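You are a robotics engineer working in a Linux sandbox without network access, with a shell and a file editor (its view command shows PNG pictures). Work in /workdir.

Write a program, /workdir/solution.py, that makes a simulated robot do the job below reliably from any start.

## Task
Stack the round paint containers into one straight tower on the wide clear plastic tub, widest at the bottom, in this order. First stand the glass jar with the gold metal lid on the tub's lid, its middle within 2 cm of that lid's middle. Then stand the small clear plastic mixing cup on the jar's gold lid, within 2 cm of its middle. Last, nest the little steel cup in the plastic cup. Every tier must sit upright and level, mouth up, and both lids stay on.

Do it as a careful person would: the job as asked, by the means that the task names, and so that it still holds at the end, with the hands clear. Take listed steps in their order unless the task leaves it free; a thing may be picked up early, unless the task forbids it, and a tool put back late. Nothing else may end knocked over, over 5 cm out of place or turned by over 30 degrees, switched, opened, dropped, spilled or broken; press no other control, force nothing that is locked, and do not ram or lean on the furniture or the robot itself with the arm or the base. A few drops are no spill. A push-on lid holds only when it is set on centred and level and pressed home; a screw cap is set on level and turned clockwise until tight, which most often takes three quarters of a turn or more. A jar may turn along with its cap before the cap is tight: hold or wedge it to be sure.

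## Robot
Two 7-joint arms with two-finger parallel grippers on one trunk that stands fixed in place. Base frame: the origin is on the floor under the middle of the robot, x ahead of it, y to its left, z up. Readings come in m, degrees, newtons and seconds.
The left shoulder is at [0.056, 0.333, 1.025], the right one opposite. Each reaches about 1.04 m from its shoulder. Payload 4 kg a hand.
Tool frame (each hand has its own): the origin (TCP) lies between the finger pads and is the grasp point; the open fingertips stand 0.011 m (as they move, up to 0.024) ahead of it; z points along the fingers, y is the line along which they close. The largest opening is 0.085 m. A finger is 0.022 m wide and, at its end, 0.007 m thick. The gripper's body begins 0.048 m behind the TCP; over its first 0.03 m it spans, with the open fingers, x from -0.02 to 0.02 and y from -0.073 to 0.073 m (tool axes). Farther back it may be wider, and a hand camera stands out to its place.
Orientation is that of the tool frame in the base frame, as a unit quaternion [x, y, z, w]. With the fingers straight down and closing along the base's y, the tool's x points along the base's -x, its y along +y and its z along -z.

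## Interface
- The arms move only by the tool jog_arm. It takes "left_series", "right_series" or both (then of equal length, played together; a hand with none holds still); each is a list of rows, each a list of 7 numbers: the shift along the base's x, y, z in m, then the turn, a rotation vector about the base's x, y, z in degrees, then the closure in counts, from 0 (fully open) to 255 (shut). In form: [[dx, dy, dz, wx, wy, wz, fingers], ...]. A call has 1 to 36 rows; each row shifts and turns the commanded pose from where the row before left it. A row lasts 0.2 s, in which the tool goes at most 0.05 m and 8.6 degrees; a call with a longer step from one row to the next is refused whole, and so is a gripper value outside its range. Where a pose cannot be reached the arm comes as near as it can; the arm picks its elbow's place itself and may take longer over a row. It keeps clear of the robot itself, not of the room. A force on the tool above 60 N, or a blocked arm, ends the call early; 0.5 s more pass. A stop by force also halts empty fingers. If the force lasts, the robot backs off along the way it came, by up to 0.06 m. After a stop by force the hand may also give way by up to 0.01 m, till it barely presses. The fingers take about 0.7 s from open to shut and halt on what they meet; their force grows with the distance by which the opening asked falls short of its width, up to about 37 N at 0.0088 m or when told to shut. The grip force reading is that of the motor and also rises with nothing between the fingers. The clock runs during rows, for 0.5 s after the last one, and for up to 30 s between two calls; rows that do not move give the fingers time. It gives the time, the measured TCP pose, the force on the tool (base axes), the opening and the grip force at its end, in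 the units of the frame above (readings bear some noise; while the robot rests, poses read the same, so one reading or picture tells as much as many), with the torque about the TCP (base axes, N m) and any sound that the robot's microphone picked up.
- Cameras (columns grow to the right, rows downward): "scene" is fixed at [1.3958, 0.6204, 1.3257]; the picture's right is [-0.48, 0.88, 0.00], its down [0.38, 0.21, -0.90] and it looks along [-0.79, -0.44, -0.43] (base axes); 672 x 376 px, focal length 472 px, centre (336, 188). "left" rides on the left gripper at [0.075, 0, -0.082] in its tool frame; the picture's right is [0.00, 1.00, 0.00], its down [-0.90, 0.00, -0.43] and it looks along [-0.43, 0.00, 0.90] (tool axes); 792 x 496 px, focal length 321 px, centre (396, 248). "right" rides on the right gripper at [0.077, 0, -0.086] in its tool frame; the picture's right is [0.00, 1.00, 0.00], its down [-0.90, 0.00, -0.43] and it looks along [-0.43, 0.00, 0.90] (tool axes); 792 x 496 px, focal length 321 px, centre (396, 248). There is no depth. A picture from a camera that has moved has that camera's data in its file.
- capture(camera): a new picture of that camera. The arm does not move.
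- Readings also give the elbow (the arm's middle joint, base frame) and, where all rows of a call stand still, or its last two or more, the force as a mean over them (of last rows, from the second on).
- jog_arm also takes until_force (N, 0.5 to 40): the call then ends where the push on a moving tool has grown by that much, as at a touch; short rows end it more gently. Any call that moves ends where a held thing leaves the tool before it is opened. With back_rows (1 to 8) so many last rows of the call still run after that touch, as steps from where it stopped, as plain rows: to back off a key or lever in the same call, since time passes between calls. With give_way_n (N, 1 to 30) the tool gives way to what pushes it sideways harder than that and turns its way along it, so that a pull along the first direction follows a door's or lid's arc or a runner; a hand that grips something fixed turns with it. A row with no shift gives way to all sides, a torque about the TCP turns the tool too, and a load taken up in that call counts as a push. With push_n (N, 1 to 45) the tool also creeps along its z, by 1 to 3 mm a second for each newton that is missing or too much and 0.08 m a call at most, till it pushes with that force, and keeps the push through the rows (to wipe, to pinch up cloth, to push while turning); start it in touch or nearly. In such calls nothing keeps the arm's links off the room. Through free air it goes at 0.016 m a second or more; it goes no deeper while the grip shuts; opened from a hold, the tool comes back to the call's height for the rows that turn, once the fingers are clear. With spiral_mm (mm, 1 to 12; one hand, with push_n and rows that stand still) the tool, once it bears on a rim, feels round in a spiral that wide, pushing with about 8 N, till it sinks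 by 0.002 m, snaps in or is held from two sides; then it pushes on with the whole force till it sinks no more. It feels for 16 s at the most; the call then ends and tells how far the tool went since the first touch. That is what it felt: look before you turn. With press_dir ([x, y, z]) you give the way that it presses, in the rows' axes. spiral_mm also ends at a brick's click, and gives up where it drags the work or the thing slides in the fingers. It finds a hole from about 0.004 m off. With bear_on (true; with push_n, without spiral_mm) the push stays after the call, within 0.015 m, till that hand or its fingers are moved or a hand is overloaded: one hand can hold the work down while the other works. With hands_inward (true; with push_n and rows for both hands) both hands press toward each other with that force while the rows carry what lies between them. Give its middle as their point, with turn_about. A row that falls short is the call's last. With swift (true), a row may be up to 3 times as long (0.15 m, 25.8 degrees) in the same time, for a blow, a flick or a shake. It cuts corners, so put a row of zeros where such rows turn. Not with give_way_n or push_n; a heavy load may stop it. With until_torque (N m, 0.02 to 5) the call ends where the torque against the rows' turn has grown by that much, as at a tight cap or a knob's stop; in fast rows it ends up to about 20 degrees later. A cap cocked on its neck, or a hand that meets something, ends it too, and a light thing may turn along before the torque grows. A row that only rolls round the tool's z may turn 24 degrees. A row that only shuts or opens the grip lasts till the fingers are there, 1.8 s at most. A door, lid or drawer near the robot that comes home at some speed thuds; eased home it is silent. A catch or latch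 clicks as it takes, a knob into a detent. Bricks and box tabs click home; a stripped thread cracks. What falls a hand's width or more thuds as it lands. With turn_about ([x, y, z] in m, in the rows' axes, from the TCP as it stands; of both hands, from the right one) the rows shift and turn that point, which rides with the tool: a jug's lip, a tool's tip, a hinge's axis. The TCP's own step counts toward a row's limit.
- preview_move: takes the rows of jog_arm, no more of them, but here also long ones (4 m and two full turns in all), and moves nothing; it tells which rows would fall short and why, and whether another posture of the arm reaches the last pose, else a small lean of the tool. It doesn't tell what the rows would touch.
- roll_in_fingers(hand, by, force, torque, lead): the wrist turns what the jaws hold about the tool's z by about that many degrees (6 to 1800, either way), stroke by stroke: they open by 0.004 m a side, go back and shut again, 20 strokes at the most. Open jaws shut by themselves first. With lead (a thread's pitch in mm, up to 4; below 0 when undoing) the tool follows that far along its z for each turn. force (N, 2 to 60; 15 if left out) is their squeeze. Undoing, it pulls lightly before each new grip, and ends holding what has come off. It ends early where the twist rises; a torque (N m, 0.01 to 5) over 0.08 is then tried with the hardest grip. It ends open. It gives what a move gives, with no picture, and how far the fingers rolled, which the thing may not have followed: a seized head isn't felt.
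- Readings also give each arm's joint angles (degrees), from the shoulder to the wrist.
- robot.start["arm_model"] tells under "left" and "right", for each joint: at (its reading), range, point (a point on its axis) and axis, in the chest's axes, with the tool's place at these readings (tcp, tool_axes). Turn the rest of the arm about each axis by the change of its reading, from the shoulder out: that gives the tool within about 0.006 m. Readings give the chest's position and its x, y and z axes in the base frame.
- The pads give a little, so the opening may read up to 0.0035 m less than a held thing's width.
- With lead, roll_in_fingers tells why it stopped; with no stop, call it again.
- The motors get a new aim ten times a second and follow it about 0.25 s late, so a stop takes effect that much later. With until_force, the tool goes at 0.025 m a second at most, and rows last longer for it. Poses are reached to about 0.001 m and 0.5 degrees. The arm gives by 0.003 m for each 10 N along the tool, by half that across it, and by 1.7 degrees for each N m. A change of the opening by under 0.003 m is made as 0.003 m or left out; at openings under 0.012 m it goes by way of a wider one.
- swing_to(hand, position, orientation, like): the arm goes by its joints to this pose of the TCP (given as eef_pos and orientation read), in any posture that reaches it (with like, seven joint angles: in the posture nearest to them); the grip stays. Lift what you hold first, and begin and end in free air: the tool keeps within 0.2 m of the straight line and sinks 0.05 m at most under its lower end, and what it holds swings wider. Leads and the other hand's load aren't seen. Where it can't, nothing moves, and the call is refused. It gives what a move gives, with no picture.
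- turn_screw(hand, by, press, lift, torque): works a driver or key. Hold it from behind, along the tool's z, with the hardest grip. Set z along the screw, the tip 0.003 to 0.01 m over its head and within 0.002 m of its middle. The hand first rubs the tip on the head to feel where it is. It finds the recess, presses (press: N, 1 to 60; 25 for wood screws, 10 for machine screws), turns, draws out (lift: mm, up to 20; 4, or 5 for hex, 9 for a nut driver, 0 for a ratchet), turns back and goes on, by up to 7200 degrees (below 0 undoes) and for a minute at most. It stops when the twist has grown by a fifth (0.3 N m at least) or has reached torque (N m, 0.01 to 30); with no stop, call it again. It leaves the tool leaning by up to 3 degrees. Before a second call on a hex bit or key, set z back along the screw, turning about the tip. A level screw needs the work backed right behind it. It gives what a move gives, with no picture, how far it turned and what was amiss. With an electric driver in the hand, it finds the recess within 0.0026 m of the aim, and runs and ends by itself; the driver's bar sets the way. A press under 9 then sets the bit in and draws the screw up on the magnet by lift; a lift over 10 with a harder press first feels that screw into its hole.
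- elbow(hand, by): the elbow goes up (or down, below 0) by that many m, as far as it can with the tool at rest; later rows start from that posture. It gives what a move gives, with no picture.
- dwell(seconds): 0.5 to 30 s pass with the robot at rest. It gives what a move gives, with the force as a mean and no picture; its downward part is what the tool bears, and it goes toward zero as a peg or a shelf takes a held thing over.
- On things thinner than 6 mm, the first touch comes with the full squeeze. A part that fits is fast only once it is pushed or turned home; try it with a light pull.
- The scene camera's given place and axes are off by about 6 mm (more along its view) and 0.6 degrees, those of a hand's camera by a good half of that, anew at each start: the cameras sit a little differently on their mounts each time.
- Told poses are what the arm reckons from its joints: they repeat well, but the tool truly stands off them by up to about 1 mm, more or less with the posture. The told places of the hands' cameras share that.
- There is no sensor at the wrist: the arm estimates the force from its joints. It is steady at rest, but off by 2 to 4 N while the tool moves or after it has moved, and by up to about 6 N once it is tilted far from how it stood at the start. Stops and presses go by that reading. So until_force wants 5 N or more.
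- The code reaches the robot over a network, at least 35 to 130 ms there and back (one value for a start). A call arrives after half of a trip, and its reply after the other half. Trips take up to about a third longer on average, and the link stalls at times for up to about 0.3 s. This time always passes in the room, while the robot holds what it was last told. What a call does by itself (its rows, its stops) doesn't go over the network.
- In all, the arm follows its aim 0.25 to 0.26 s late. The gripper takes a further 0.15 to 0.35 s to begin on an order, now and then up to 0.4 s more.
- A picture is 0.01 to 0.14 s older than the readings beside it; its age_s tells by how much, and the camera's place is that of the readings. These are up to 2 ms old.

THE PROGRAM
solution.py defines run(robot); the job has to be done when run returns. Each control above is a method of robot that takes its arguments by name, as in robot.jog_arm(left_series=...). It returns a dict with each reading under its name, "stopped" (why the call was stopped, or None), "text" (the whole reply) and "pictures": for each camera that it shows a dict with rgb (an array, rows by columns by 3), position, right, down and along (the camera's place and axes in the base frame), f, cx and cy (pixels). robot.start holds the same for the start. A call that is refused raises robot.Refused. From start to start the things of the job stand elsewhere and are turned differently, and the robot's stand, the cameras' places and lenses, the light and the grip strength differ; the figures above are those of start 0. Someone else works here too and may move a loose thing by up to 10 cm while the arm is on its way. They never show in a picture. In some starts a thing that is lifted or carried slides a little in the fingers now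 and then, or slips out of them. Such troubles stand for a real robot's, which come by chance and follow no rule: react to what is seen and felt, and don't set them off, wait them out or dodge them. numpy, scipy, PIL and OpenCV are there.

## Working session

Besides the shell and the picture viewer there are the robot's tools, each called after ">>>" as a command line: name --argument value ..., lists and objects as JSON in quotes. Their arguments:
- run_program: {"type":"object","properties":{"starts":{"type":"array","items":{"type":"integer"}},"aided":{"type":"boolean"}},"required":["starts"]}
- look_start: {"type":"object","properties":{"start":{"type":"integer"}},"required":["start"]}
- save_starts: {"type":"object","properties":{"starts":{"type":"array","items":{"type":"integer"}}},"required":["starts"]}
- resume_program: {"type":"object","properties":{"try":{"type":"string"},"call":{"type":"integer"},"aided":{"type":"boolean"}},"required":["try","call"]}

Start 0 reads:
clock: 0.0
left_eef_pos: [0.3799, 0.2594, 1.1384]
left_orientation: [0.0, 1.0, 0.0, 0.0]
left_ft_force: [0.0, 0.0, 0.0]
left_ft_torque: [0.0, 0.0, 0.0]
left_opening: 0.0851
left_grip_force: 0.0
left_joint angles: [-51.7, 27.6, -100.3, 86.2, 27.4, 98.1, 134.2]
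left_elbow: [0.1669, 0.4859, 1.4011]
right_eef_pos: [0.3733, -0.0448, 1.0977]
right_orientation: [0.0, 1.0, 0.0, 0.0]
right_ft_force: [0.0, 0.0, 0.0]
right_ft_torque: [0.0, 0.0, 0.0]
right_opening: 0.0851
right_grip_force: 0.0
right_joint angles: [41.0, 15.2, -1.5, 79.1, 0.4, 85.7, 137.5]
right_elbow: [0.1469, -0.262, 1.431]
chest position: [-0.0003, 0.0001, 1.0249]
chest axes: [[1.0, -0.0002, 0.0], [0.0002, 1.0, 0.0], [0.0, 0.0, 1.0]]
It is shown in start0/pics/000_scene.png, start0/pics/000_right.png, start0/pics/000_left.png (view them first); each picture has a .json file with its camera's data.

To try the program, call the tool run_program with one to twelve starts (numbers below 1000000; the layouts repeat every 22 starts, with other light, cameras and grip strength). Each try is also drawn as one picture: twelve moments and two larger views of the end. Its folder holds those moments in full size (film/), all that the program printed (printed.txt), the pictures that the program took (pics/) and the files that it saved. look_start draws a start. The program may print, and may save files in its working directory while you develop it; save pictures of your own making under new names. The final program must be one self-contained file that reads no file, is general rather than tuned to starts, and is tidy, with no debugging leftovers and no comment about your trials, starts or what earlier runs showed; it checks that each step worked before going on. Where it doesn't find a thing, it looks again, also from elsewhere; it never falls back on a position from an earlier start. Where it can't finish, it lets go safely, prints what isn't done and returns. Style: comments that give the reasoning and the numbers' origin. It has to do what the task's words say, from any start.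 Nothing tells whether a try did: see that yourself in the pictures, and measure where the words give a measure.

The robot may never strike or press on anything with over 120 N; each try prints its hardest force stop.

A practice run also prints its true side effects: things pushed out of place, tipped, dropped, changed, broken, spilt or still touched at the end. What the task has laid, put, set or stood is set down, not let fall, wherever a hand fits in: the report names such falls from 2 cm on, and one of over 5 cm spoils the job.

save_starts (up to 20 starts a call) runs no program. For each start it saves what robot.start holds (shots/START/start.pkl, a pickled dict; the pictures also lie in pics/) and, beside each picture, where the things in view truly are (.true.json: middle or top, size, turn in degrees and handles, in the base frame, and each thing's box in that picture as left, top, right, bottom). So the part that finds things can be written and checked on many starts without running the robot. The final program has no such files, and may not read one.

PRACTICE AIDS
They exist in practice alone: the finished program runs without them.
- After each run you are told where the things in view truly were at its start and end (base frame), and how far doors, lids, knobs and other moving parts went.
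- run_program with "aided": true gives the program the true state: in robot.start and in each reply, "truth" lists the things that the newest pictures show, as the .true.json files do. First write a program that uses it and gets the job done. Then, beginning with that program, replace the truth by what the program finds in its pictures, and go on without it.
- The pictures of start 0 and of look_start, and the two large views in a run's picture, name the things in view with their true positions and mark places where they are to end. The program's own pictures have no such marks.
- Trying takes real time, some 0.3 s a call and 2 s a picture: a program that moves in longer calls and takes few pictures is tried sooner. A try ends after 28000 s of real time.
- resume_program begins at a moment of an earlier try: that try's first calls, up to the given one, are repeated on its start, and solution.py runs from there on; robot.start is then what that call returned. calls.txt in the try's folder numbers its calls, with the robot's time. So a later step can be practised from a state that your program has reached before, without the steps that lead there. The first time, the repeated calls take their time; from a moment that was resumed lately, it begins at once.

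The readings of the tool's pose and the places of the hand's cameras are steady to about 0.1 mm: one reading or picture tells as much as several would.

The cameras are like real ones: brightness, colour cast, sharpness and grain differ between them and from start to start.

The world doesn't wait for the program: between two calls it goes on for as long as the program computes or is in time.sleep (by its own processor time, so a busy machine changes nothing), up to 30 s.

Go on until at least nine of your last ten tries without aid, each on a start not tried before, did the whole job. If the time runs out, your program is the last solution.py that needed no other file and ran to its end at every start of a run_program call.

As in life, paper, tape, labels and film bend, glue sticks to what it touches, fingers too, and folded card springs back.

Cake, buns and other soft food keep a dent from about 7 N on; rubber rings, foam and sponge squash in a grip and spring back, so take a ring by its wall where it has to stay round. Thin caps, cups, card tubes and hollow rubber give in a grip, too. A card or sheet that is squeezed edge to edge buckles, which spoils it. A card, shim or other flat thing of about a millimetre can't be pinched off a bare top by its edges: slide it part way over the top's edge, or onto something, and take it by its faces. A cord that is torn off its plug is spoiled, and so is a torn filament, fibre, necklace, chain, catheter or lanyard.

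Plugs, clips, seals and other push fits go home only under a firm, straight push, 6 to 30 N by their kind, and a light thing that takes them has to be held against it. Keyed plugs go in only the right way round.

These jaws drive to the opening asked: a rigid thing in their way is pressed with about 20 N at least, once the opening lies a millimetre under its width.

```bash
cd /workdir; ls -laR . | head -50; cat start0/pics/*.json; nproc; free -g; python3 -c "import cv2, scipy, numpy; print(cv2.__version__, scipy.__version__, numpy.__version__)"; pip list 2>/dev/null
```

```text
.:
total 16
drwxr-xr-x  4 agent agent 4096 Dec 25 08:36 .
drwxr-xr-x 22 root  root  4096 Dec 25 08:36 ..
drwxr-xr-x  2 agent agent 4096 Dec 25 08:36 pics
drwxr-xr-x  3 agent agent 4096 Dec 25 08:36 start0

./pics:
total 8
drwxr-xr-x 2 agent agent 4096 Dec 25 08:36 .
drwxr-xr-x 4 agent agent 4096 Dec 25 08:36 ..

./start0:
total 12
drwxr-xr-x 3 agent agent 4096 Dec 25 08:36 .
drwxr-xr-x 4 agent agent 4096 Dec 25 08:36 ..
drwxr-xr-x 2 agent agent 4096 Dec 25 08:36 pics

./start0/pics:
total 1320
drwxr-xr-x 2 agent agent   4096 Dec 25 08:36 .
drwxr-xr-x 3 agent agent   4096 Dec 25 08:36 ..
-rw-r--r-- 1 agent agent    192 Jan  1  1970 000_left.json
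-rw-r--r-- 1 agent agent 411974 Jan  1  1970 000_left.png
-rw-r--r-- 1 agent agent    198 Jan  1  1970 000_right.json
-rw-r--r-- 1 agent agent 542152 Jan  1  1970 000_right.png
-rw-r--r-- 1 agent agent    196 Jan  1  1970 000_scene.json
-rw-r--r-- 1 agent agent 371400 Jan  1  1970 000_scene.png
{"position": [0.305, 0.2582, 1.2205], "right": [-0.0001, 1.0, -0.0008], "down": [0.9028, 0.0004, 0.43], "along": [0.43, -0.0006, -0.9028], "f": 321.1, "cx": 396.0, "cy": 248.0, "age_s": 0.046}{"position": [0.2964, -0.0457, 1.1823], "right": [0.0007, 1.0, -0.0006], "down": [0.9029, -0.0003, 0.4299], "along": [0.4299, -0.0009, -0.9029], "f": 321.1, "cx": 396.0, "cy": 248.0, "age_s": 0.033}{"position": [1.3958, 0.6204, 1.3257], "right": [-0.483, 0.8756, 0.0], "down": [0.3769, 0.2079, -0.9026], "along": [-0.7904, -0.436, -0.4304], "f": 472.1, "cx": 336.0, "cy": 188.0, "age_s": 0.088}2
               total        used        free      shared  buff/cache   available
Mem:               3           0           3           0           0           3
Swap:              0           0           0
4.12.0 1.16.1 2.3.5
```

View /workdir/start0/pics/000_scene.png

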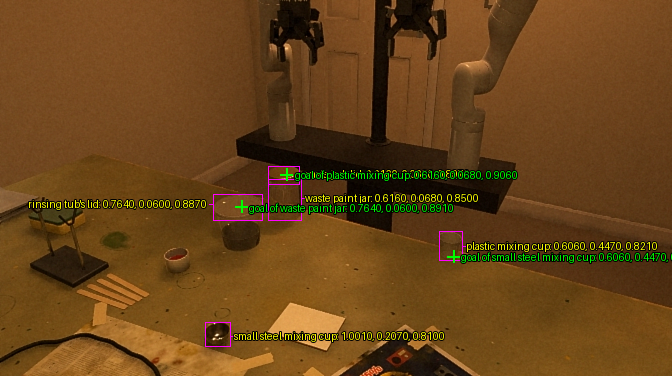

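View /workdir/start0/pics/000_right.png

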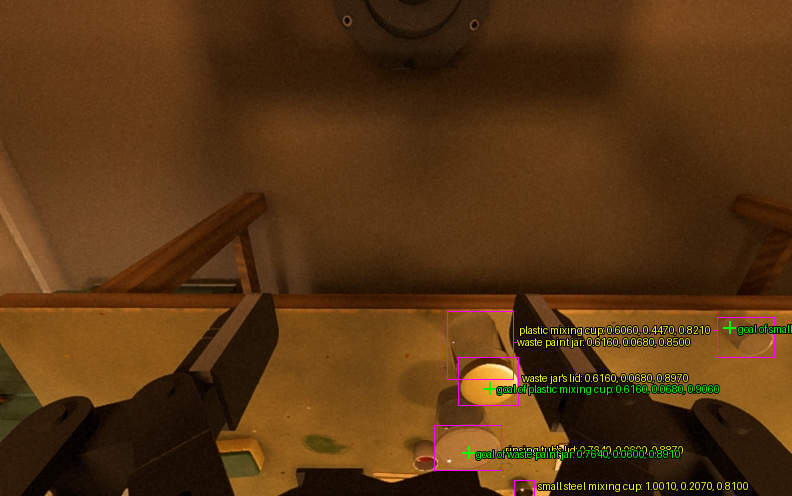

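View /workdir/start0/pics/000_left.png

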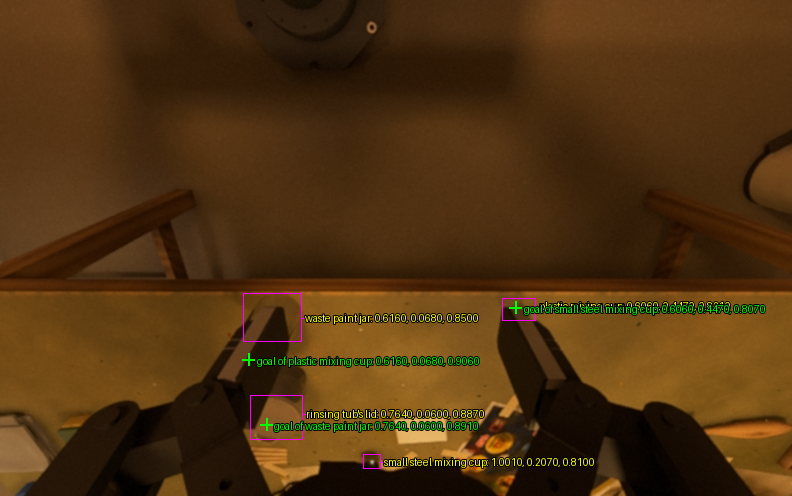

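>>> save_starts --starts '[0,1,2,3,4,5,6,7,8,9,10,11,12,13,14,15,16,17,18,19]'

```text
shots/0: start.pkl, pics/000_scene.true.json, pics/000_right.true.json, pics/000_left.true.json
shots/1: start.pkl, pics/000_scene.true.json, pics/000_right.true.json, pics/000_left.true.json
shots/2: start.pkl, pics/000_scene.true.json, pics/000_right.true.json, pics/000_left.true.json
shots/3: start.pkl, pics/000_scene.true.json, pics/000_right.true.json, pics/000_left.true.json
shots/4: start.pkl, pics/000_scene.true.json, pics/000_right.true.json, pics/000_left.true.json
shots/5: start.pkl, pics/000_scene.true.json, pics/000_right.true.json, pics/000_left.true.json
shots/6: start.pkl, pics/000_scene.true.json, pics/000_right.true.json, pics/000_left.true.json
shots/7: start.pkl, pics/000_scene.true.json, pics/000_right.true.json, pics/000_left.true.json
shots/8: start.pkl, pics/000_scene.true.json, pics/000_right.true.json, pics/000_left.true.json
shots/9: start.pkl, pics/000_scene.true.json, pics/000_right.true.json, pics/000_left.true.json
shots/10: start.pkl, pics/000_scene.true.json, pics/000_right.true.json, pics/000_left.true.json
shots/11: start.pkl, pics/000_scene.true.json, pics/000_right.true.json, pics/000_left.true.json
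shots/12: start.pkl, pics/000_scene.true.json, pics/000_right.true.json, pics/000_left.true.json
shots/13: start.pkl, pics/000_scene.true.json, pics/000_right.true.json, pics/000_left.true.json
shots/14: start.pkl, pics/000_scene.true.json, pics/000_right.true.json, pics/000_left.true.json
shots/15: start.pkl, pics/000_scene.true.json, pics/000_right.true.json, pics/000_left.true.json
shots/16: start.pkl, pics/000_scene.true.json, pics/000_right.true.json, pics/000_left.true.json
shots/17: start.pkl, pics/000_scene.true.json, pics/000_right.true.json, pics/000_left.true.json
shots/18: start.pkl, pics/000_scene.true.json, pics/000_right.true.json, pics/000_left.true.json
shots/19: start.pkl, pics/000_scene.true.json, pics/000_right.true.json, pics/000_left.true.json
```

```bash
cd /workdir; ls shots/0 shots/0/pics; cat shots/0/pics/000_scene.true.json; echo; cat shots/0/pics/000_right.true.json; echo; python3 -c "
import pickle
s=pickle.load(open('shots/0/start.pkl','rb'))
for k,v in s.items():
    if k=='pictures':
        for c,p in v.items(): print(c,{a:(b if a!='rgb' else b.shape) for a,b in p.items()})
    else: print(k,':',v)
"; python3 --version; python3 -c "import torch" ; python3 -c "import sklearn"; python3 -c "import matplotlib"; python3 -c "import numba"; which gcc g++ cc
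```

```text
shots/0:
pics
start.pkl

shots/0/pics:
000_left.json
000_left.png
000_left.true.json
000_right.json
000_right.png
000_right.true.json
000_scene.json
000_scene.png
000_scene.true.json
{"time_s": 0.0, "things": [{"name": "waste paint jar", "centre": [0.616, 0.068, 0.85], "size": [0.072, 0.072, 0.1], "yaw": -111.0, "tilt": 0, "foot_top_z": [0.8, 0.9], "box": [268, 179, 301, 220]}, {"name": "rinsing tub's lid", "centre": [0.764, 0.06, 0.887], "size": [0.096, 0.096, 0.003], "yaw": -65.0, "tilt": 0, "foot_top_z": [0.885, 0.888], "box": [213, 194, 262, 220]}, {"name": "plastic mixing cup", "centre": [0.606, 0.447, 0.821], "size": [0.044, 0.042, 0.042], "yaw": 132.0, "tilt": 0, "foot_top_z": [0.8, 0.842], "box": [439, 231, 462, 260]}, {"name": "waste jar's lid", "centre": [0.616, 0.068, 0.897], "size": [0.07, 0.069, 0.012], "yaw": -111.0, "tilt": 0, "foot_top_z": [0.891, 0.903], "box": [268, 166, 299, 184]}, {"name": "small steel mixing cup", "centre": [1.001, 0.207, 0.81], "size": [0.037, 0.035, 0.021], "yaw": 122.0, "tilt": 0, "foot_top_z": [0.8, 0.821], "box": [205, 322, 230, 346]}]}
{"time_s": 0.0, "things": [{"name": "waste paint jar", "centre": [0.616, 0.068, 0.85], "size": [0.072, 0.072, 0.1], "yaw": -111.0, "tilt": 0, "foot_top_z": [0.8, 0.9], "box": [447, 311, 513, 379]}, {"name": "rinsing tub's lid", "centre": [0.764, 0.06, 0.887], "size": [0.096, 0.096, 0.003], "yaw": -65.0, "tilt": 0, "foot_top_z": [0.885, 0.888], "box": [434, 425, 501, 470]}, {"name": "plastic mixing cup", "centre": [0.606, 0.447, 0.821], "size": [0.044, 0.042, 0.042], "yaw": 132.0, "tilt": 0, "foot_top_z": [0.8, 0.842], "box": [717, 317, 774, 357]}, {"name": "waste jar's lid", "centre": [0.616, 0.068, 0.897], "size": [0.07, 0.069, 0.012], "yaw": -111.0, "tilt": 0, "foot_top_z": [0.891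, 0.903], "box": [458, 357, 518, 405]}, {"name": "small steel mixing cup", "centre": [1.001, 0.207, 0.81], "size": [0.037, 0.035, 0.021], "yaw": 122.0, "tilt": 0, "foot_top_z": [0.8, 0.821], "box": [514, 480, 534, 496]}]}
stopped : None
text : clock: 0.0
left_eef_pos: [0.3799, 0.2594, 1.1384]
left_orientation: [0.0, 1.0, 0.0, 0.0]
left_ft_force: [0.0, 0.0, 0.0]
left_ft_torque: [0.0, 0.0, 0.0]
left_opening: 0.0851
left_grip_force: 0.0
left_joint angles: [-51.7, 27.6, -100.3, 86.2, 27.4, 98.1, 134.2]
left_elbow: [0.1669, 0.4859, 1.4011]
right_eef_pos: [0.3733, -0.0448, 1.0977]
right_orientation: [0.0, 1.0, 0.0, 0.0]
right_ft_force: [0.0, 0.0, 0.0]
right_ft_torque: [0.0, 0.0, 0.0]
right_opening: 0.0851
right_grip_force: 0.0
right_joint angles: [41.0, 15.2, -1.5, 79.1, 0.4, 85.7, 137.5]
right_elbow: [0.1469, -0.262, 1.431]
chest position: [-0.0003, 0.0001, 1.0249]
chest axes: [[1.0, -0.0002, 0.0], [0.0002, 1.0, 0.0], [0.0, 0.0, 1.0]]
clock : 0.0
left_eef_pos : [0.3799, 0.2594, 1.1384]
left_orientation : [0.0, 1.0, 0.0, 0.0]
left_ft_force : [0.0, 0.0, 0.0]
left_ft_torque : [0.0, 0.0, 0.0]
left_opening : 0.0851
left_grip_force : 0.0
left_joint angles : [-51.7, 27.6, -100.3, 86.2, 27.4, 98.1, 134.2]
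left_elbow : [0.1669, 0.4859, 1.4011]
right_eef_pos : [0.3733, -0.0448, 1.0977]
right_orientation : [0.0, 1.0, 0.0, 0.0]
right_ft_force : [0.0, 0.0, 0.0]
right_ft_torque : [0.0, 0.0, 0.0]
right_opening : 0.0851
right_grip_force : 0.0
right_joint angles : [41.0, 15.2, -1.5, 79.1, 0.4, 85.7, 137.5]
right_elbow : [0.1469, -0.262, 1.431]
chest position : [-0.0003, 0.0001, 1.0249]
chest axes : [[1.0, -0.0002, 0.0], [0.0002, 1.0, 0.0], [0.0, 0.0, 1.0]]
scene {'position': array([1.3958, 0.6204, 1.3257]), 'right': array([-0.483 ,  0.8756,  0.    ]), 'down': array([ 0.3769,  0.2079, -0.9026]), 'along': array([-0.7904, -0.436 , -0.4304]), 'f': 472.1, 'cx': 336.0, 'cy': 188.0, 'age_s': 0.088, 'rgb': (376, 672, 3)}
right {'position': array([ 0.2964, -0.0457,  1.1823]), 'right': array([ 7.e-04,  1.e+00, -6.e-04]), 'down': array([ 9.029e-01, -3.000e-04,  4.299e-01]), 'along': array([ 4.299e-01, -9.000e-04, -9.029e-01]), 'f': 321.1, 'cx': 396.0, 'cy': 248.0, 'age_s': 0.033, 'rgb': (496, 792, 3)}
left {'position': array([0.305 , 0.2582, 1.2205]), 'right': array([-1.e-04,  1.e+00, -8.e-04]), 'down': array([9.028e-01, 4.000e-04, 4.300e-01]), 'along': array([ 4.300e-01, -6.000e-04, -9.028e-01]), 'f': 321.1, 'cx': 396.0, 'cy': 248.0, 'age_s': 0.046, 'rgb': (496, 792, 3)}
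arm_model : {'left': {'at': [-51.69, 27.55, -100.33, 86.2, 27.38, 98.1, 134.22], 'range': [[-175.0, 175.0], [-126.0, 126.0], [-175.0, 175.0], [2.0, 145.0], [-175.0, 175.0], [-117.0, 117.0], [-175.0, 175.0]], 'point': [[0.06, 0.33, -0.1284], [0.0558, 0.3333, 0.0], [0.1111, 0.4136, 0.1865], [0.1671, 0.4863, 0.3759], [0.3067, 0.3349, 0.4083], [0.3798, 0.2597, 0.4233], [0.3798, 0.2595, 0.2559]], 'axis': [[0.0, 0.0, -1.0], [-0.7847, 0.6199, 0.0], [0.2867, 0.3629, 0.8866], [0.6814, 0.5733, -0.455], [0.6909, -0.7089, 0.1415], [0.7161, 0.698, 0.0003], [0.0006, -0.0003, -1.0]], 'slides': [False, False, False, False, False, False, False], 'tcp': [0.3799, 0.2595, 0.1138], 'tool_axes': [[-1.0, -0.0009, -0.0006], [-0.0009, 1.0, -0.0003], [0.0006, -0.0003, -1.0]]}, 'right': {'at': [41.04, 15.23, -1.49, 79.11, 0.4, 85.66, 137.49], 'range': [[-175.0, 175.0], [-126.0, 126.0], [-175.0, 175.0], [2.0, 145.0], [-175.0, 175.0], [-117.0, 117.0], [-175.0, 175.0]], 'point': [[0.06, -0.33, -0.1284], [0.0635, -0.3341, 0.0], [0.1094, -0.3026, 0.203], [0.1468, -0.2616, 0.406], [0.2957, -0.1165, 0.3903], [0.3734, -0.045, 0.3823], [0.3733, -0.0448, 0.2149]], 'axis': [[0.0, 0.0, 1.0], [-0.6566, 0.7543, 0.0], [-0.1981, -0.1725, -0.9649], [-0.6753, 0.7375, 0.0068], [-0.7351, -0.6738, 0.0755], [-0.6757, 0.7372, -0.0002], [-0.0002, 0.0, 1.0]], 'slides': [False, False, False, False, False, False, False], 'tcp': [0.3734, -0.0448, 0.0728], 'tool_axes': [[-1.0, 0.0, -0.0002], [0.0, 1.0, 0.0], [0.0002, 0.0, -1.0]]}}
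Python 3.13.15Traceback (most recent call last):
  File "<string>", line 1, in <module>
    import torch
ModuleNotFoundError: No module named 'torch'
Traceback (most recent call last):
  File "<string>", line 1, in <module>
    import sklearn
ModuleNotFoundError: No module named 'sklearn'
Traceback (most recent call last):
  File "<string>", line 1, in <module>
    import matplotlib
ModuleNotFoundError: No module named 'matplotlib'
Traceback (most recent call last):
  File "<string>", line 1, in <module>
    import numba
ModuleNotFoundError: No module named 'numba'
which: no gcc in (/usr/local/sbin:/usr/local/bin:/usr/sbin:/usr/bin:/sbin:/bin)
which: no g++ in (/usr/local/sbin:/usr/local/bin:/usr/sbin:/usr/bin:/sbin:/bin)
which: no cc in (/usr/local/sbin:/usr/local/bin:/usr/sbin:/usr/bin:/sbin:/bin)
```

>>> save_starts --starts '[20,21,22,23,24,25]'

```text
shots/20: start.pkl, pics/000_scene.true.json, pics/000_right.true.json, pics/000_left.true.json
shots/21: start.pkl, pics/000_scene.true.json, pics/000_right.true.json, pics/000_left.true.json
shots/22: start.pkl, pics/000_scene.true.json, pics/000_right.true.json, pics/000_left.true.json
shots/23: start.pkl, pics/000_scene.true.json, pics/000_right.true.json, pics/000_left.true.json
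shots/24: start.pkl, pics/000_scene.true.json, pics/000_right.true.json, pics/000_left.true.json
shots/25: start.pkl, pics/000_scene.true.json, pics/000_right.true.json, pics/000_left.true.json
```

```bash
cd /workdir; cat > /tmp/ls.py <<'E'
import json,pickle,glob
for i in range(26):
    T={}
    for c in ['scene','left','right']:
        for t in json.load(open(f'shots/{i}/pics/000_{c}.true.json'))['things']: T[t['name']]=t
    s=pickle.load(open(f'shots/{i}/start.pkl','rb'))
    print(i, s['left_eef_pos'], s['right_eef_pos'], s['chest position'], s['pictures']['scene']['position'], s['pictures']['scene']['f'], s['pictures']['left']['f'],s['pictures']['right']['f'])
    for n in sorted(T): print('    ',n,T[n]['centre'],T[n]['size'],T[n]['foot_top_z'])
E
python3 /tmp/ls.py
python3 -c "
from PIL import Image
for k in range(3):
    W=Image.new('RGB',(672*3,376*3))
    for i in range(9):
        j=k*9+i
        if j<26: W.paste(Image.open(f'shots/{j}/pics/000_scene.png'),((i%3)*672,(i//3)*376))
    W.save(f'/tmp/m{k}.png')
"
```

```text
0 [0.3799, 0.2594, 1.1384] [0.3733, -0.0448, 1.0977] [-0.0003, 0.0001, 1.0249] [1.3958 0.6204 1.3257] 472.1 321.1 321.1
     plastic mixing cup [0.606, 0.447, 0.821] [0.044, 0.042, 0.042] [0.8, 0.842]
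     rinsing tub's lid [0.764, 0.06, 0.887] [0.096, 0.096, 0.003] [0.885, 0.888]
     small steel mixing cup [1.001, 0.207, 0.81] [0.037, 0.035, 0.021] [0.8, 0.821]
     waste jar's lid [0.616, 0.068, 0.897] [0.07, 0.069, 0.012] [0.891, 0.903]
     waste paint jar [0.616, 0.068, 0.85] [0.072, 0.072, 0.1] [0.8, 0.9]
1 [0.3542, 0.1264, 1.1785] [0.4209, -0.186, 1.1184] [0.0002, 0.0001, 1.0249] [ 0.233  -0.6865  1.2156] 516.5 321.1 321.1
     plastic mixing cup [0.822, 0.07, 0.821] [0.044, 0.042, 0.042] [0.8, 0.842]
     rinsing tub [0.632, 0.093, 0.843] [0.092, 0.09, 0.085] [0.8, 0.885]
     rinsing tub's lid [0.632, 0.093, 0.887] [0.096, 0.096, 0.003] [0.885, 0.888]
     small steel mixing cup [0.828, -0.028, 0.81] [0.037, 0.035, 0.021] [0.8, 0.821]
     waste jar's lid [0.652, -0.165, 0.897] [0.07, 0.069, 0.012] [0.891, 0.903]
     waste paint jar [0.652, -0.165, 0.85] [0.072, 0.072, 0.1] [0.8, 0.9]
2 [0.3703, 0.0638, 1.176] [0.2653, -0.6135, 1.1977] [0.0, 0.0, 1.0248] [ 0.9635 -1.0261  1.3701] 516.5 321.1 321.1
     plastic mixing cup [0.578, -0.097, 0.821] [0.044, 0.042, 0.042] [0.8, 0.842]
     rinsing tub's lid [0.701, -0.002, 0.887] [0.096, 0.096, 0.003] [0.885, 0.888]
     small steel mixing cup [0.627, 0.111, 0.81] [0.037, 0.035, 0.021] [0.8, 0.821]
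     waste jar's lid [0.81, -0.359, 0.897] [0.07, 0.069, 0.012] [0.891, 0.903]
     waste paint jar [0.81, -0.359, 0.85] [0.072, 0.072, 0.1] [0.8, 0.9]
3 [0.3578, 0.1164, 1.1699] [0.4079, -0.2117, 1.1727] [-0.0, -0.0001, 1.0248] [ 1.0435 -0.6595  1.3266] 440.8 321.1 321.1
     plastic mixing cup [0.596, 0.101, 0.821] [0.044, 0.042, 0.042] [0.8, 0.842]
     rinsing tub's lid [0.719, -0.002, 0.887] [0.096, 0.096, 0.003] [0.885, 0.888]
     small steel mixing cup [0.676, -0.102, 0.81] [0.037, 0.035, 0.021] [0.8, 0.821]
     waste jar's lid [0.81, -0.239, 0.897] [0.07, 0.069, 0.012] [0.891, 0.903]
     waste paint jar [0.81, -0.239, 0.85] [0.072, 0.072, 0.1] [0.8, 0.9]
4 [0.4067, 0.214, 1.1722] [0.3299, -0.5522, 1.1932] [-0.0001, 0.0002, 1.0247] [1.2392 0.6013 1.2652] 459.2 321.1 321.1
     plastic mixing cup [0.724, 0.225, 0.821] [0.044, 0.042, 0.042] [0.8, 0.842]
     rinsing tub [0.624, 0.088, 0.843] [0.092, 0.09, 0.085] [0.8, 0.885]
     rinsing tub's lid [0.624, 0.088, 0.887] [0.096, 0.096, 0.003] [0.885, 0.888]
     small steel mixing cup [0.94, 0.118, 0.81] [0.037, 0.035, 0.021] [0.8, 0.821]
     waste jar's lid [0.72, -0.179, 0.897] [0.07, 0.069, 0.012] [0.891, 0.903]
     waste paint jar [0.72, -0.179, 0.85] [0.072, 0.072, 0.1] [0.8, 0.9]
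5 [0.3676, 0.0788, 1.1707] [0.4159, -0.1958, 1.1338] [-0.0, 0.0002, 1.0248] [ 0.408  -0.9074  1.3139] 516.5 321.1 321.1
     plastic mixing cup [0.574, 0.071, 0.821] [0.044, 0.042, 0.042] [0.8, 0.842]
     rinsing tub [0.523, -0.048, 0.843] [0.092, 0.09, 0.085] [0.8, 0.885]
     rinsing tub's lid [0.523, -0.048, 0.887] [0.096, 0.096, 0.003] [0.885, 0.888]
     small steel mixing cup [0.847, 0.177, 0.81] [0.037, 0.035, 0.021] [0.8, 0.821]
     waste jar's lid [0.465, -0.314, 0.897] [0.07, 0.069, 0.012] [0.891, 0.903]
     waste paint jar [0.465, -0.314, 0.85] [0.072, 0.072, 0.1] [0.8, 0.9]
6 [0.4098, 0.2081, 1.1316] [0.4349, -0.1496, 1.1007] [-0.0001, 0.0, 1.0249] [0.9768 0.7266 1.1428] 459.2 321.1 321.1
     plastic mixing cup [0.716, 0.279, 0.821] [0.044, 0.042, 0.042] [0.8, 0.842]
     rinsing tub [0.735, 0.033, 0.843] [0.092, 0.09, 0.085] [0.8, 0.885]
     rinsing tub's lid [0.735, 0.033, 0.887] [0.096, 0.096, 0.003] [0.885, 0.888]
     small steel mixing cup [0.79, 0.184, 0.81] [0.037, 0.035, 0.021] [0.8, 0.821]
     waste jar's lid [0.746, -0.108, 0.897] [0.07, 0.069, 0.012] [0.891, 0.903]
     waste paint jar [0.746, -0.108, 0.85] [0.072, 0.072, 0.1] [0.8, 0.9]
7 [0.4671, 0.2781, 1.1085] [0.3746, -0.0342, 1.0745] [-0.0001, -0.0, 1.0247] [ 1.1072 -0.5425  1.3709] 469.5 321.1 321.1
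     plastic mixing cup [0.776, 0.489, 0.821] [0.044, 0.042, 0.042] [0.8, 0.842]
     rinsing tub [0.708, 0.177, 0.843] [0.092, 0.09, 0.085] [0.8, 0.885]
     rinsing tub's lid [0.708, 0.177, 0.887] [0.096, 0.096, 0.003] [0.885, 0.888]
     small steel mixing cup [0.711, 0.328, 0.81] [0.037, 0.035, 0.021] [0.8, 0.821]
     waste jar's lid [0.679, -0.239, 0.897] [0.07, 0.069, 0.012] [0.891, 0.903]
     waste paint jar [0.679, -0.239, 0.85] [0.072, 0.072, 0.1] [0.8, 0.9]
8 [0.3612, 0.2842, 1.1584] [0.3739, -0.0452, 1.1364] [-0.0001, 0.0001, 1.0248] [0.8751 0.842  1.2236] 507.5 321.1 321.1
     plastic mixing cup [0.662, 0.276, 0.821] [0.044, 0.042, 0.042] [0.8, 0.842]
     rinsing tub [0.515, 0.047, 0.843] [0.092, 0.09, 0.085] [0.8, 0.885]
     rinsing tub's lid [0.515, 0.047, 0.887] [0.096, 0.096, 0.003] [0.885, 0.888]
     small steel mixing cup [0.845, 0.19, 0.81] [0.037, 0.035, 0.021] [0.8, 0.821]
     waste jar's lid [0.47, -0.061, 0.897] [0.07, 0.069, 0.012] [0.891, 0.903]
     waste paint jar [0.47, -0.061, 0.85] [0.072, 0.072, 0.1] [0.8, 0.9]
9 [0.3963, 0.233, 1.1752] [0.334, -0.5456, 1.1083] [0.0001, 0.0, 1.0248] [ 0.7353 -0.9927  1.2595] 516.5 321.1 321.1
     plastic mixing cup [0.526, 0.348, 0.821] [0.044, 0.042, 0.042] [0.8, 0.842]
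     rinsing tub's lid [0.639, 0.033, 0.887] [0.096, 0.096, 0.003] [0.885, 0.888]
     small steel mixing cup [0.565, 0.135, 0.81] [0.037, 0.035, 0.021] [0.8, 0.821]
     waste jar's lid [0.767, -0.247, 0.897] [0.07, 0.069, 0.012] [0.891, 0.903]
     waste paint jar [0.767, -0.247, 0.85] [0.072, 0.072, 0.1] [0.8, 0.9]
10 [0.4461, 0.1106, 1.0974] [0.291, -0.5928, 1.197] [0.0, -0.0, 1.0246] [0.9238 0.8356 1.2504] 481.5 321.1 321.1
     plastic mixing cup [0.769, 0.289, 0.821] [0.044, 0.042, 0.042] [0.8, 0.842]
     rinsing tub [0.714, -0.006, 0.843] [0.092, 0.09, 0.085] [0.8, 0.885]
     rinsing tub's lid [0.714, -0.006, 0.887] [0.096, 0.096, 0.003] [0.885, 0.888]
     small steel mixing cup [0.942, -0.25, 0.81] [0.037, 0.035, 0.021] [0.8, 0.821]
     waste jar's lid [0.703, -0.39, 0.897] [0.07, 0.069, 0.012] [0.891, 0.903]
     waste paint jar [0.703, -0.39, 0.85] [0.072, 0.072, 0.1] [0.8, 0.9]
11 [0.3498, 0.1374, 1.1758] [0.3418, -0.1575, 1.1717] [0.0001, -0.0002, 1.0249] [ 0.7182 -0.6433  1.3165] 510.1 321.1 321.1
     plastic mixing cup [0.726, 0.109, 0.821] [0.044, 0.042, 0.042] [0.8, 0.842]
     rinsing tub [0.548, 0.001, 0.843] [0.092, 0.09, 0.085] [0.8, 0.885]
     rinsing tub's lid [0.548, 0.001, 0.887] [0.096, 0.096, 0.003] [0.885, 0.888]
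     small steel mixing cup [0.725, 0.234, 0.81] [0.037, 0.035, 0.021] [0.8, 0.821]
     waste jar's lid [0.688, -0.1, 0.897] [0.07, 0.069, 0.012] [0.891, 0.903]
     waste paint jar [0.688, -0.1, 0.85] [0.072, 0.072, 0.1] [0.8, 0.9]
12 [0.4102, 0.3564, 1.1246] [0.3754, -0.0285, 1.0742] [-0.0, -0.0, 1.0247] [ 1.2066 -0.0829  1.2966] 475.6 321.1 321.1
     plastic mixing cup [0.556, 0.313, 0.821] [0.044, 0.042, 0.042] [0.8, 0.842]
     rinsing tub [0.654, 0.051, 0.843] [0.092, 0.09, 0.085] [0.8, 0.885]
     rinsing tub's lid [0.654, 0.051, 0.887] [0.096, 0.096, 0.003] [0.885, 0.888]
     small steel mixing cup [0.763, 0.252, 0.81] [0.037, 0.035, 0.021] [0.8, 0.821]
     waste jar's lid [0.776, 0.106, 0.897] [0.07, 0.069, 0.012] [0.891, 0.903]
     waste paint jar [0.776, 0.106, 0.85] [0.072, 0.072, 0.1] [0.8, 0.9]
13 [0.4178, 0.1921, 1.1554] [0.3261, -0.5549, 1.1198] [0.0, -0.0002, 1.0248] [ 0.9832 -0.8976  1.3456] 516.5 321.1 321.1
     plastic mixing cup [0.568, 0.29, 0.821] [0.044, 0.042, 0.042] [0.8, 0.842]
     rinsing tub's lid [0.742, 0.199, 0.887] [0.096, 0.096, 0.003] [0.885, 0.888]
     small steel mixing cup [0.645, 0.038, 0.81] [0.037, 0.035, 0.021] [0.8, 0.821]
     waste jar's lid [0.69, -0.295, 0.897] [0.07, 0.069, 0.012] [0.891, 0.903]
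     waste paint jar [0.69, -0.295, 0.85] [0.072, 0.072, 0.1] [0.8, 0.9]
14 [0.3539, 0.1276, 1.1881] [0.4206, -0.1855, 1.1287] [0.0, -0.0001, 1.0248] [ 0.9252 -0.69    1.3002] 495.5 321.1 321.1
     plastic mixing cup [0.688, 0.191, 0.821] [0.044, 0.042, 0.042] [0.8, 0.842]
     rinsing tub [0.581, -0.094, 0.843] [0.092, 0.09, 0.085] [0.8, 0.885]
     rinsing tub's lid [0.581, -0.094, 0.887] [0.096, 0.096, 0.003] [0.885, 0.888]
     small steel mixing cup [0.895, -0.024, 0.81] [0.037, 0.035, 0.021] [0.8, 0.821]
     waste jar's lid [0.733, -0.192, 0.897] [0.07, 0.069, 0.012] [0.891, 0.903]
     waste paint jar [0.733, -0.192, 0.85] [0.072, 0.072, 0.1] [0.8, 0.9]
15 [0.4542, 0.0753, 1.1198] [0.3802, -0.2591, 1.1365] [0.0001, 0.0, 1.0249] [ 1.2415 -0.425   1.2915] 469.5 321.1 321.1
     plastic mixing cup [0.465, 0.012, 0.821] [0.044, 0.042, 0.042] [0.8, 0.842]
     rinsing tub [0.634, 0.09, 0.843] [0.092, 0.09, 0.085] [0.8, 0.885]
     rinsing tub's lid [0.634, 0.09, 0.887] [0.096, 0.096, 0.003] [0.885, 0.888]
     small steel mixing cup [0.766, -0.053, 0.81] [0.037, 0.035, 0.021] [0.8, 0.821]
     waste jar's lid [0.718, -0.353, 0.897] [0.07, 0.069, 0.012] [0.891, 0.903]
     waste paint jar [0.718, -0.353, 0.85] [0.072, 0.072, 0.1] [0.8, 0.9]
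     white test panel [0.76, 0.11, 0.802] [0.101, 0.076, 0.004] [0.8, 0.804]
16 [0.4032, 0.2215, 1.1245] [0.4492, -0.6018, 1.1149] [0.0, -0.0, 1.0249] [ 1.2294 -0.8759  1.3087] 516.5 321.1 321.1
     plastic mixing cup [0.623, 0.314, 0.821] [0.044, 0.042, 0.042] [0.8, 0.842]
     rinsing tub's lid [0.773, 0.103, 0.887] [0.096, 0.096, 0.003] [0.885, 0.888]
     small steel mixing cup [0.873, 0.338, 0.81] [0.037, 0.035, 0.021] [0.8, 0.821]
     waste jar's lid [0.804, -0.203, 0.897] [0.07, 0.069, 0.012] [0.891, 0.903]
     waste paint jar [0.804, -0.203, 0.85] [0.072, 0.072, 0.1] [0.8, 0.9]
17 [0.3626, 0.0986, 1.1761] [0.4199, -0.1877, 1.1389] [0.0001, -0.0001, 1.0246] [ 0.8883 -0.7047  1.2625] 483.1 321.1 321.1
     plastic mixing cup [0.557, 0.005, 0.821] [0.044, 0.042, 0.042] [0.8, 0.842]
     rinsing tub [0.643, -0.101, 0.843] [0.092, 0.09, 0.085] [0.8, 0.885]
     rinsing tub's lid [0.643, -0.101, 0.887] [0.096, 0.096, 0.003] [0.885, 0.888]
     small steel mixing cup [0.687, 0.155, 0.81] [0.037, 0.035, 0.021] [0.8, 0.821]
     waste jar's lid [0.653, -0.252, 0.897] [0.07, 0.069, 0.012] [0.891, 0.903]
     waste paint jar [0.653, -0.252, 0.85] [0.072, 0.072, 0.1] [0.8, 0.9]
18 [0.4417, 0.1274, 1.0997] [0.3943, -0.2367, 1.1168] [-0.0002, 0.0001, 1.0249] [ 0.8396 -0.897   1.3739] 503.6 321.1 321.1
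     plastic mixing cup [0.551, 0.159, 0.821] [0.044, 0.042, 0.042] [0.8, 0.842]
     rinsing tub [0.592, 0.016, 0.843] [0.092, 0.09, 0.085] [0.8, 0.885]
     rinsing tub's lid [0.592, 0.016, 0.887] [0.096, 0.096, 0.003] [0.885, 0.888]
     small steel mixing cup [0.899, 0.046, 0.81] [0.037, 0.035, 0.021] [0.8, 0.821]
     waste jar's lid [0.63, -0.369, 0.897] [0.07, 0.069, 0.012] [0.891, 0.903]
     waste paint jar [0.63, -0.369, 0.85] [0.072, 0.072, 0.1] [0.8, 0.9]
19 [0.3699, 0.0691, 1.1461] [0.2472, -0.6261, 1.1944] [-0.0, -0.0, 1.0247] [ 1.4296 -0.39    1.2461] 516.5 321.1 321.1
     plastic mixing cup [0.801, 0.004, 0.821] [0.044, 0.042, 0.042] [0.8, 0.842]
     rinsing tub's lid [0.7, -0.024, 0.887] [0.096, 0.096, 0.003] [0.885, 0.888]
     small steel mixing cup [0.769, -0.159, 0.81] [0.037, 0.035, 0.021] [0.8, 0.821]
     waste jar's lid [0.727, -0.5, 0.897] [0.07, 0.069, 0.012] [0.891, 0.903]
     waste paint jar [0.727, -0.5, 0.85] [0.072, 0.072, 0.1] [0.8, 0.9]
20 [0.4142, 0.1991, 1.1663] [0.4267, -0.172, 1.134] [0.0001, -0.0001, 1.0247] [ 1.2613 -0.3772  1.2641] 475.2 321.1 321.1
     plastic mixing cup [0.775, 0.172, 0.821] [0.044, 0.042, 0.042] [0.8, 0.842]
     rinsing tub [0.553, 0.048, 0.843] [0.092, 0.09, 0.085] [0.8, 0.885]
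     rinsing tub's lid [0.553, 0.048, 0.887] [0.096, 0.096, 0.003] [0.885, 0.888]
     small steel mixing cup [0.817, 0.026, 0.81] [0.037, 0.035, 0.021] [0.8, 0.821]
     waste jar's lid [0.56, -0.274, 0.897] [0.07, 0.069, 0.012] [0.891, 0.903]
     waste paint jar [0.56, -0.274, 0.85] [0.072, 0.072, 0.1] [0.8, 0.9]
21 [0.3466, 0.1471, 1.2041] [0.3334, -0.5484, 1.1519] [-0.0, -0.0002, 1.0249] [ 0.9595 -0.8751  1.3676] 516.5 321.1 321.1
     plastic mixing cup [0.551, 0.258, 0.821] [0.044, 0.042, 0.042] [0.8, 0.842]
     rinsing tub's lid [0.637, 0.085, 0.887] [0.096, 0.096, 0.003] [0.885, 0.888]
     small steel mixing cup [0.746, 0.237, 0.81] [0.037, 0.035, 0.021] [0.8, 0.821]
     waste jar's lid [0.71, -0.261, 0.897] [0.07, 0.069, 0.012] [0.891, 0.903]
     waste paint jar [0.71, -0.261, 0.85] [0.072, 0.072, 0.1] [0.8, 0.9]
22 [0.4202, 0.3454, 1.1587] [0.3708, -0.0632, 1.1604] [0.0, -0.0, 1.0248] [1.3789 0.7181 1.2705] 508.1 321.1 321.1
     plastic mixing cup [0.606, 0.447, 0.821] [0.044, 0.042, 0.042] [0.8, 0.842]
     rinsing tub's lid [0.764, 0.06, 0.887] [0.096, 0.096, 0.003] [0.885, 0.888]
     small steel mixing cup [1.001, 0.207, 0.81] [0.037, 0.035, 0.021] [0.8, 0.821]
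     waste jar's lid [0.616, 0.068, 0.897] [0.07, 0.069, 0.012] [0.891, 0.903]
     waste paint jar [0.616, 0.068, 0.85] [0.072, 0.072, 0.1] [0.8, 0.9]
23 [0.4372, 0.1435, 1.1437] [0.4008, -0.2267, 1.1075] [-0.0, -0.0002, 1.0249] [0.8539 0.6624 1.1556] 470.7 321.1 321.1
     plastic mixing cup [0.822, 0.07, 0.821] [0.044, 0.042, 0.042] [0.8, 0.842]
     rinsing tub [0.632, 0.093, 0.843] [0.092, 0.09, 0.085] [0.8, 0.885]
     rinsing tub's lid [0.632, 0.093, 0.887] [0.096, 0.096, 0.003] [0.885, 0.888]
     small steel mixing cup [0.828, -0.028, 0.81] [0.037, 0.035, 0.021] [0.8, 0.821]
     waste jar's lid [0.652, -0.165, 0.897] [0.07, 0.069, 0.012] [0.891, 0.903]
     waste paint jar [0.652, -0.165, 0.85] [0.072, 0.072, 0.1] [0.8, 0.9]
24 [0.4549, 0.0678, 1.1224] [0.4275, -0.3356, 1.1191] [0.0, 0.0, 1.0248] [ 1.3393 -0.3494  1.3094] 495.8 321.1 321.1
     plastic mixing cup [0.578, -0.097, 0.821] [0.044, 0.042, 0.042] [0.8, 0.842]
     rinsing tub [0.701, -0.002, 0.843] [0.092, 0.09, 0.085] [0.8, 0.885]
     rinsing tub's lid [0.701, -0.002, 0.887] [0.096, 0.096, 0.003] [0.885, 0.888]
     small steel mixing cup [0.627, 0.111, 0.81] [0.037, 0.035, 0.021] [0.8, 0.821]
     waste jar's lid [0.81, -0.359, 0.897] [0.07, 0.069, 0.012] [0.891, 0.903]
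     waste paint jar [0.81, -0.359, 0.85] [0.072, 0.072, 0.1] [0.8, 0.9]
25 [0.4333, 0.1538, 1.1112] [0.3322, -0.1762, 1.2025] [0.0001, 0.0002, 1.025] [1.3395 0.1628 1.2153] 516.5 321.1 321.1
     plastic mixing cup [0.596, 0.101, 0.821] [0.044, 0.042, 0.042] [0.8, 0.842]
     rinsing tub [0.719, -0.002, 0.843] [0.092, 0.09, 0.085] [0.8, 0.885]
     rinsing tub's lid [0.719, -0.002, 0.887] [0.096, 0.096, 0.003] [0.885, 0.888]
     small steel mixing cup [0.676, -0.102, 0.81] [0.037, 0.035, 0.021] [0.8, 0.821]
     waste jar's lid [0.81, -0.239, 0.897] [0.07, 0.069, 0.012] [0.891, 0.903]
     waste paint jar [0.81, -0.239, 0.85] [0.072, 0.072, 0.1] [0.8, 0.9]
```

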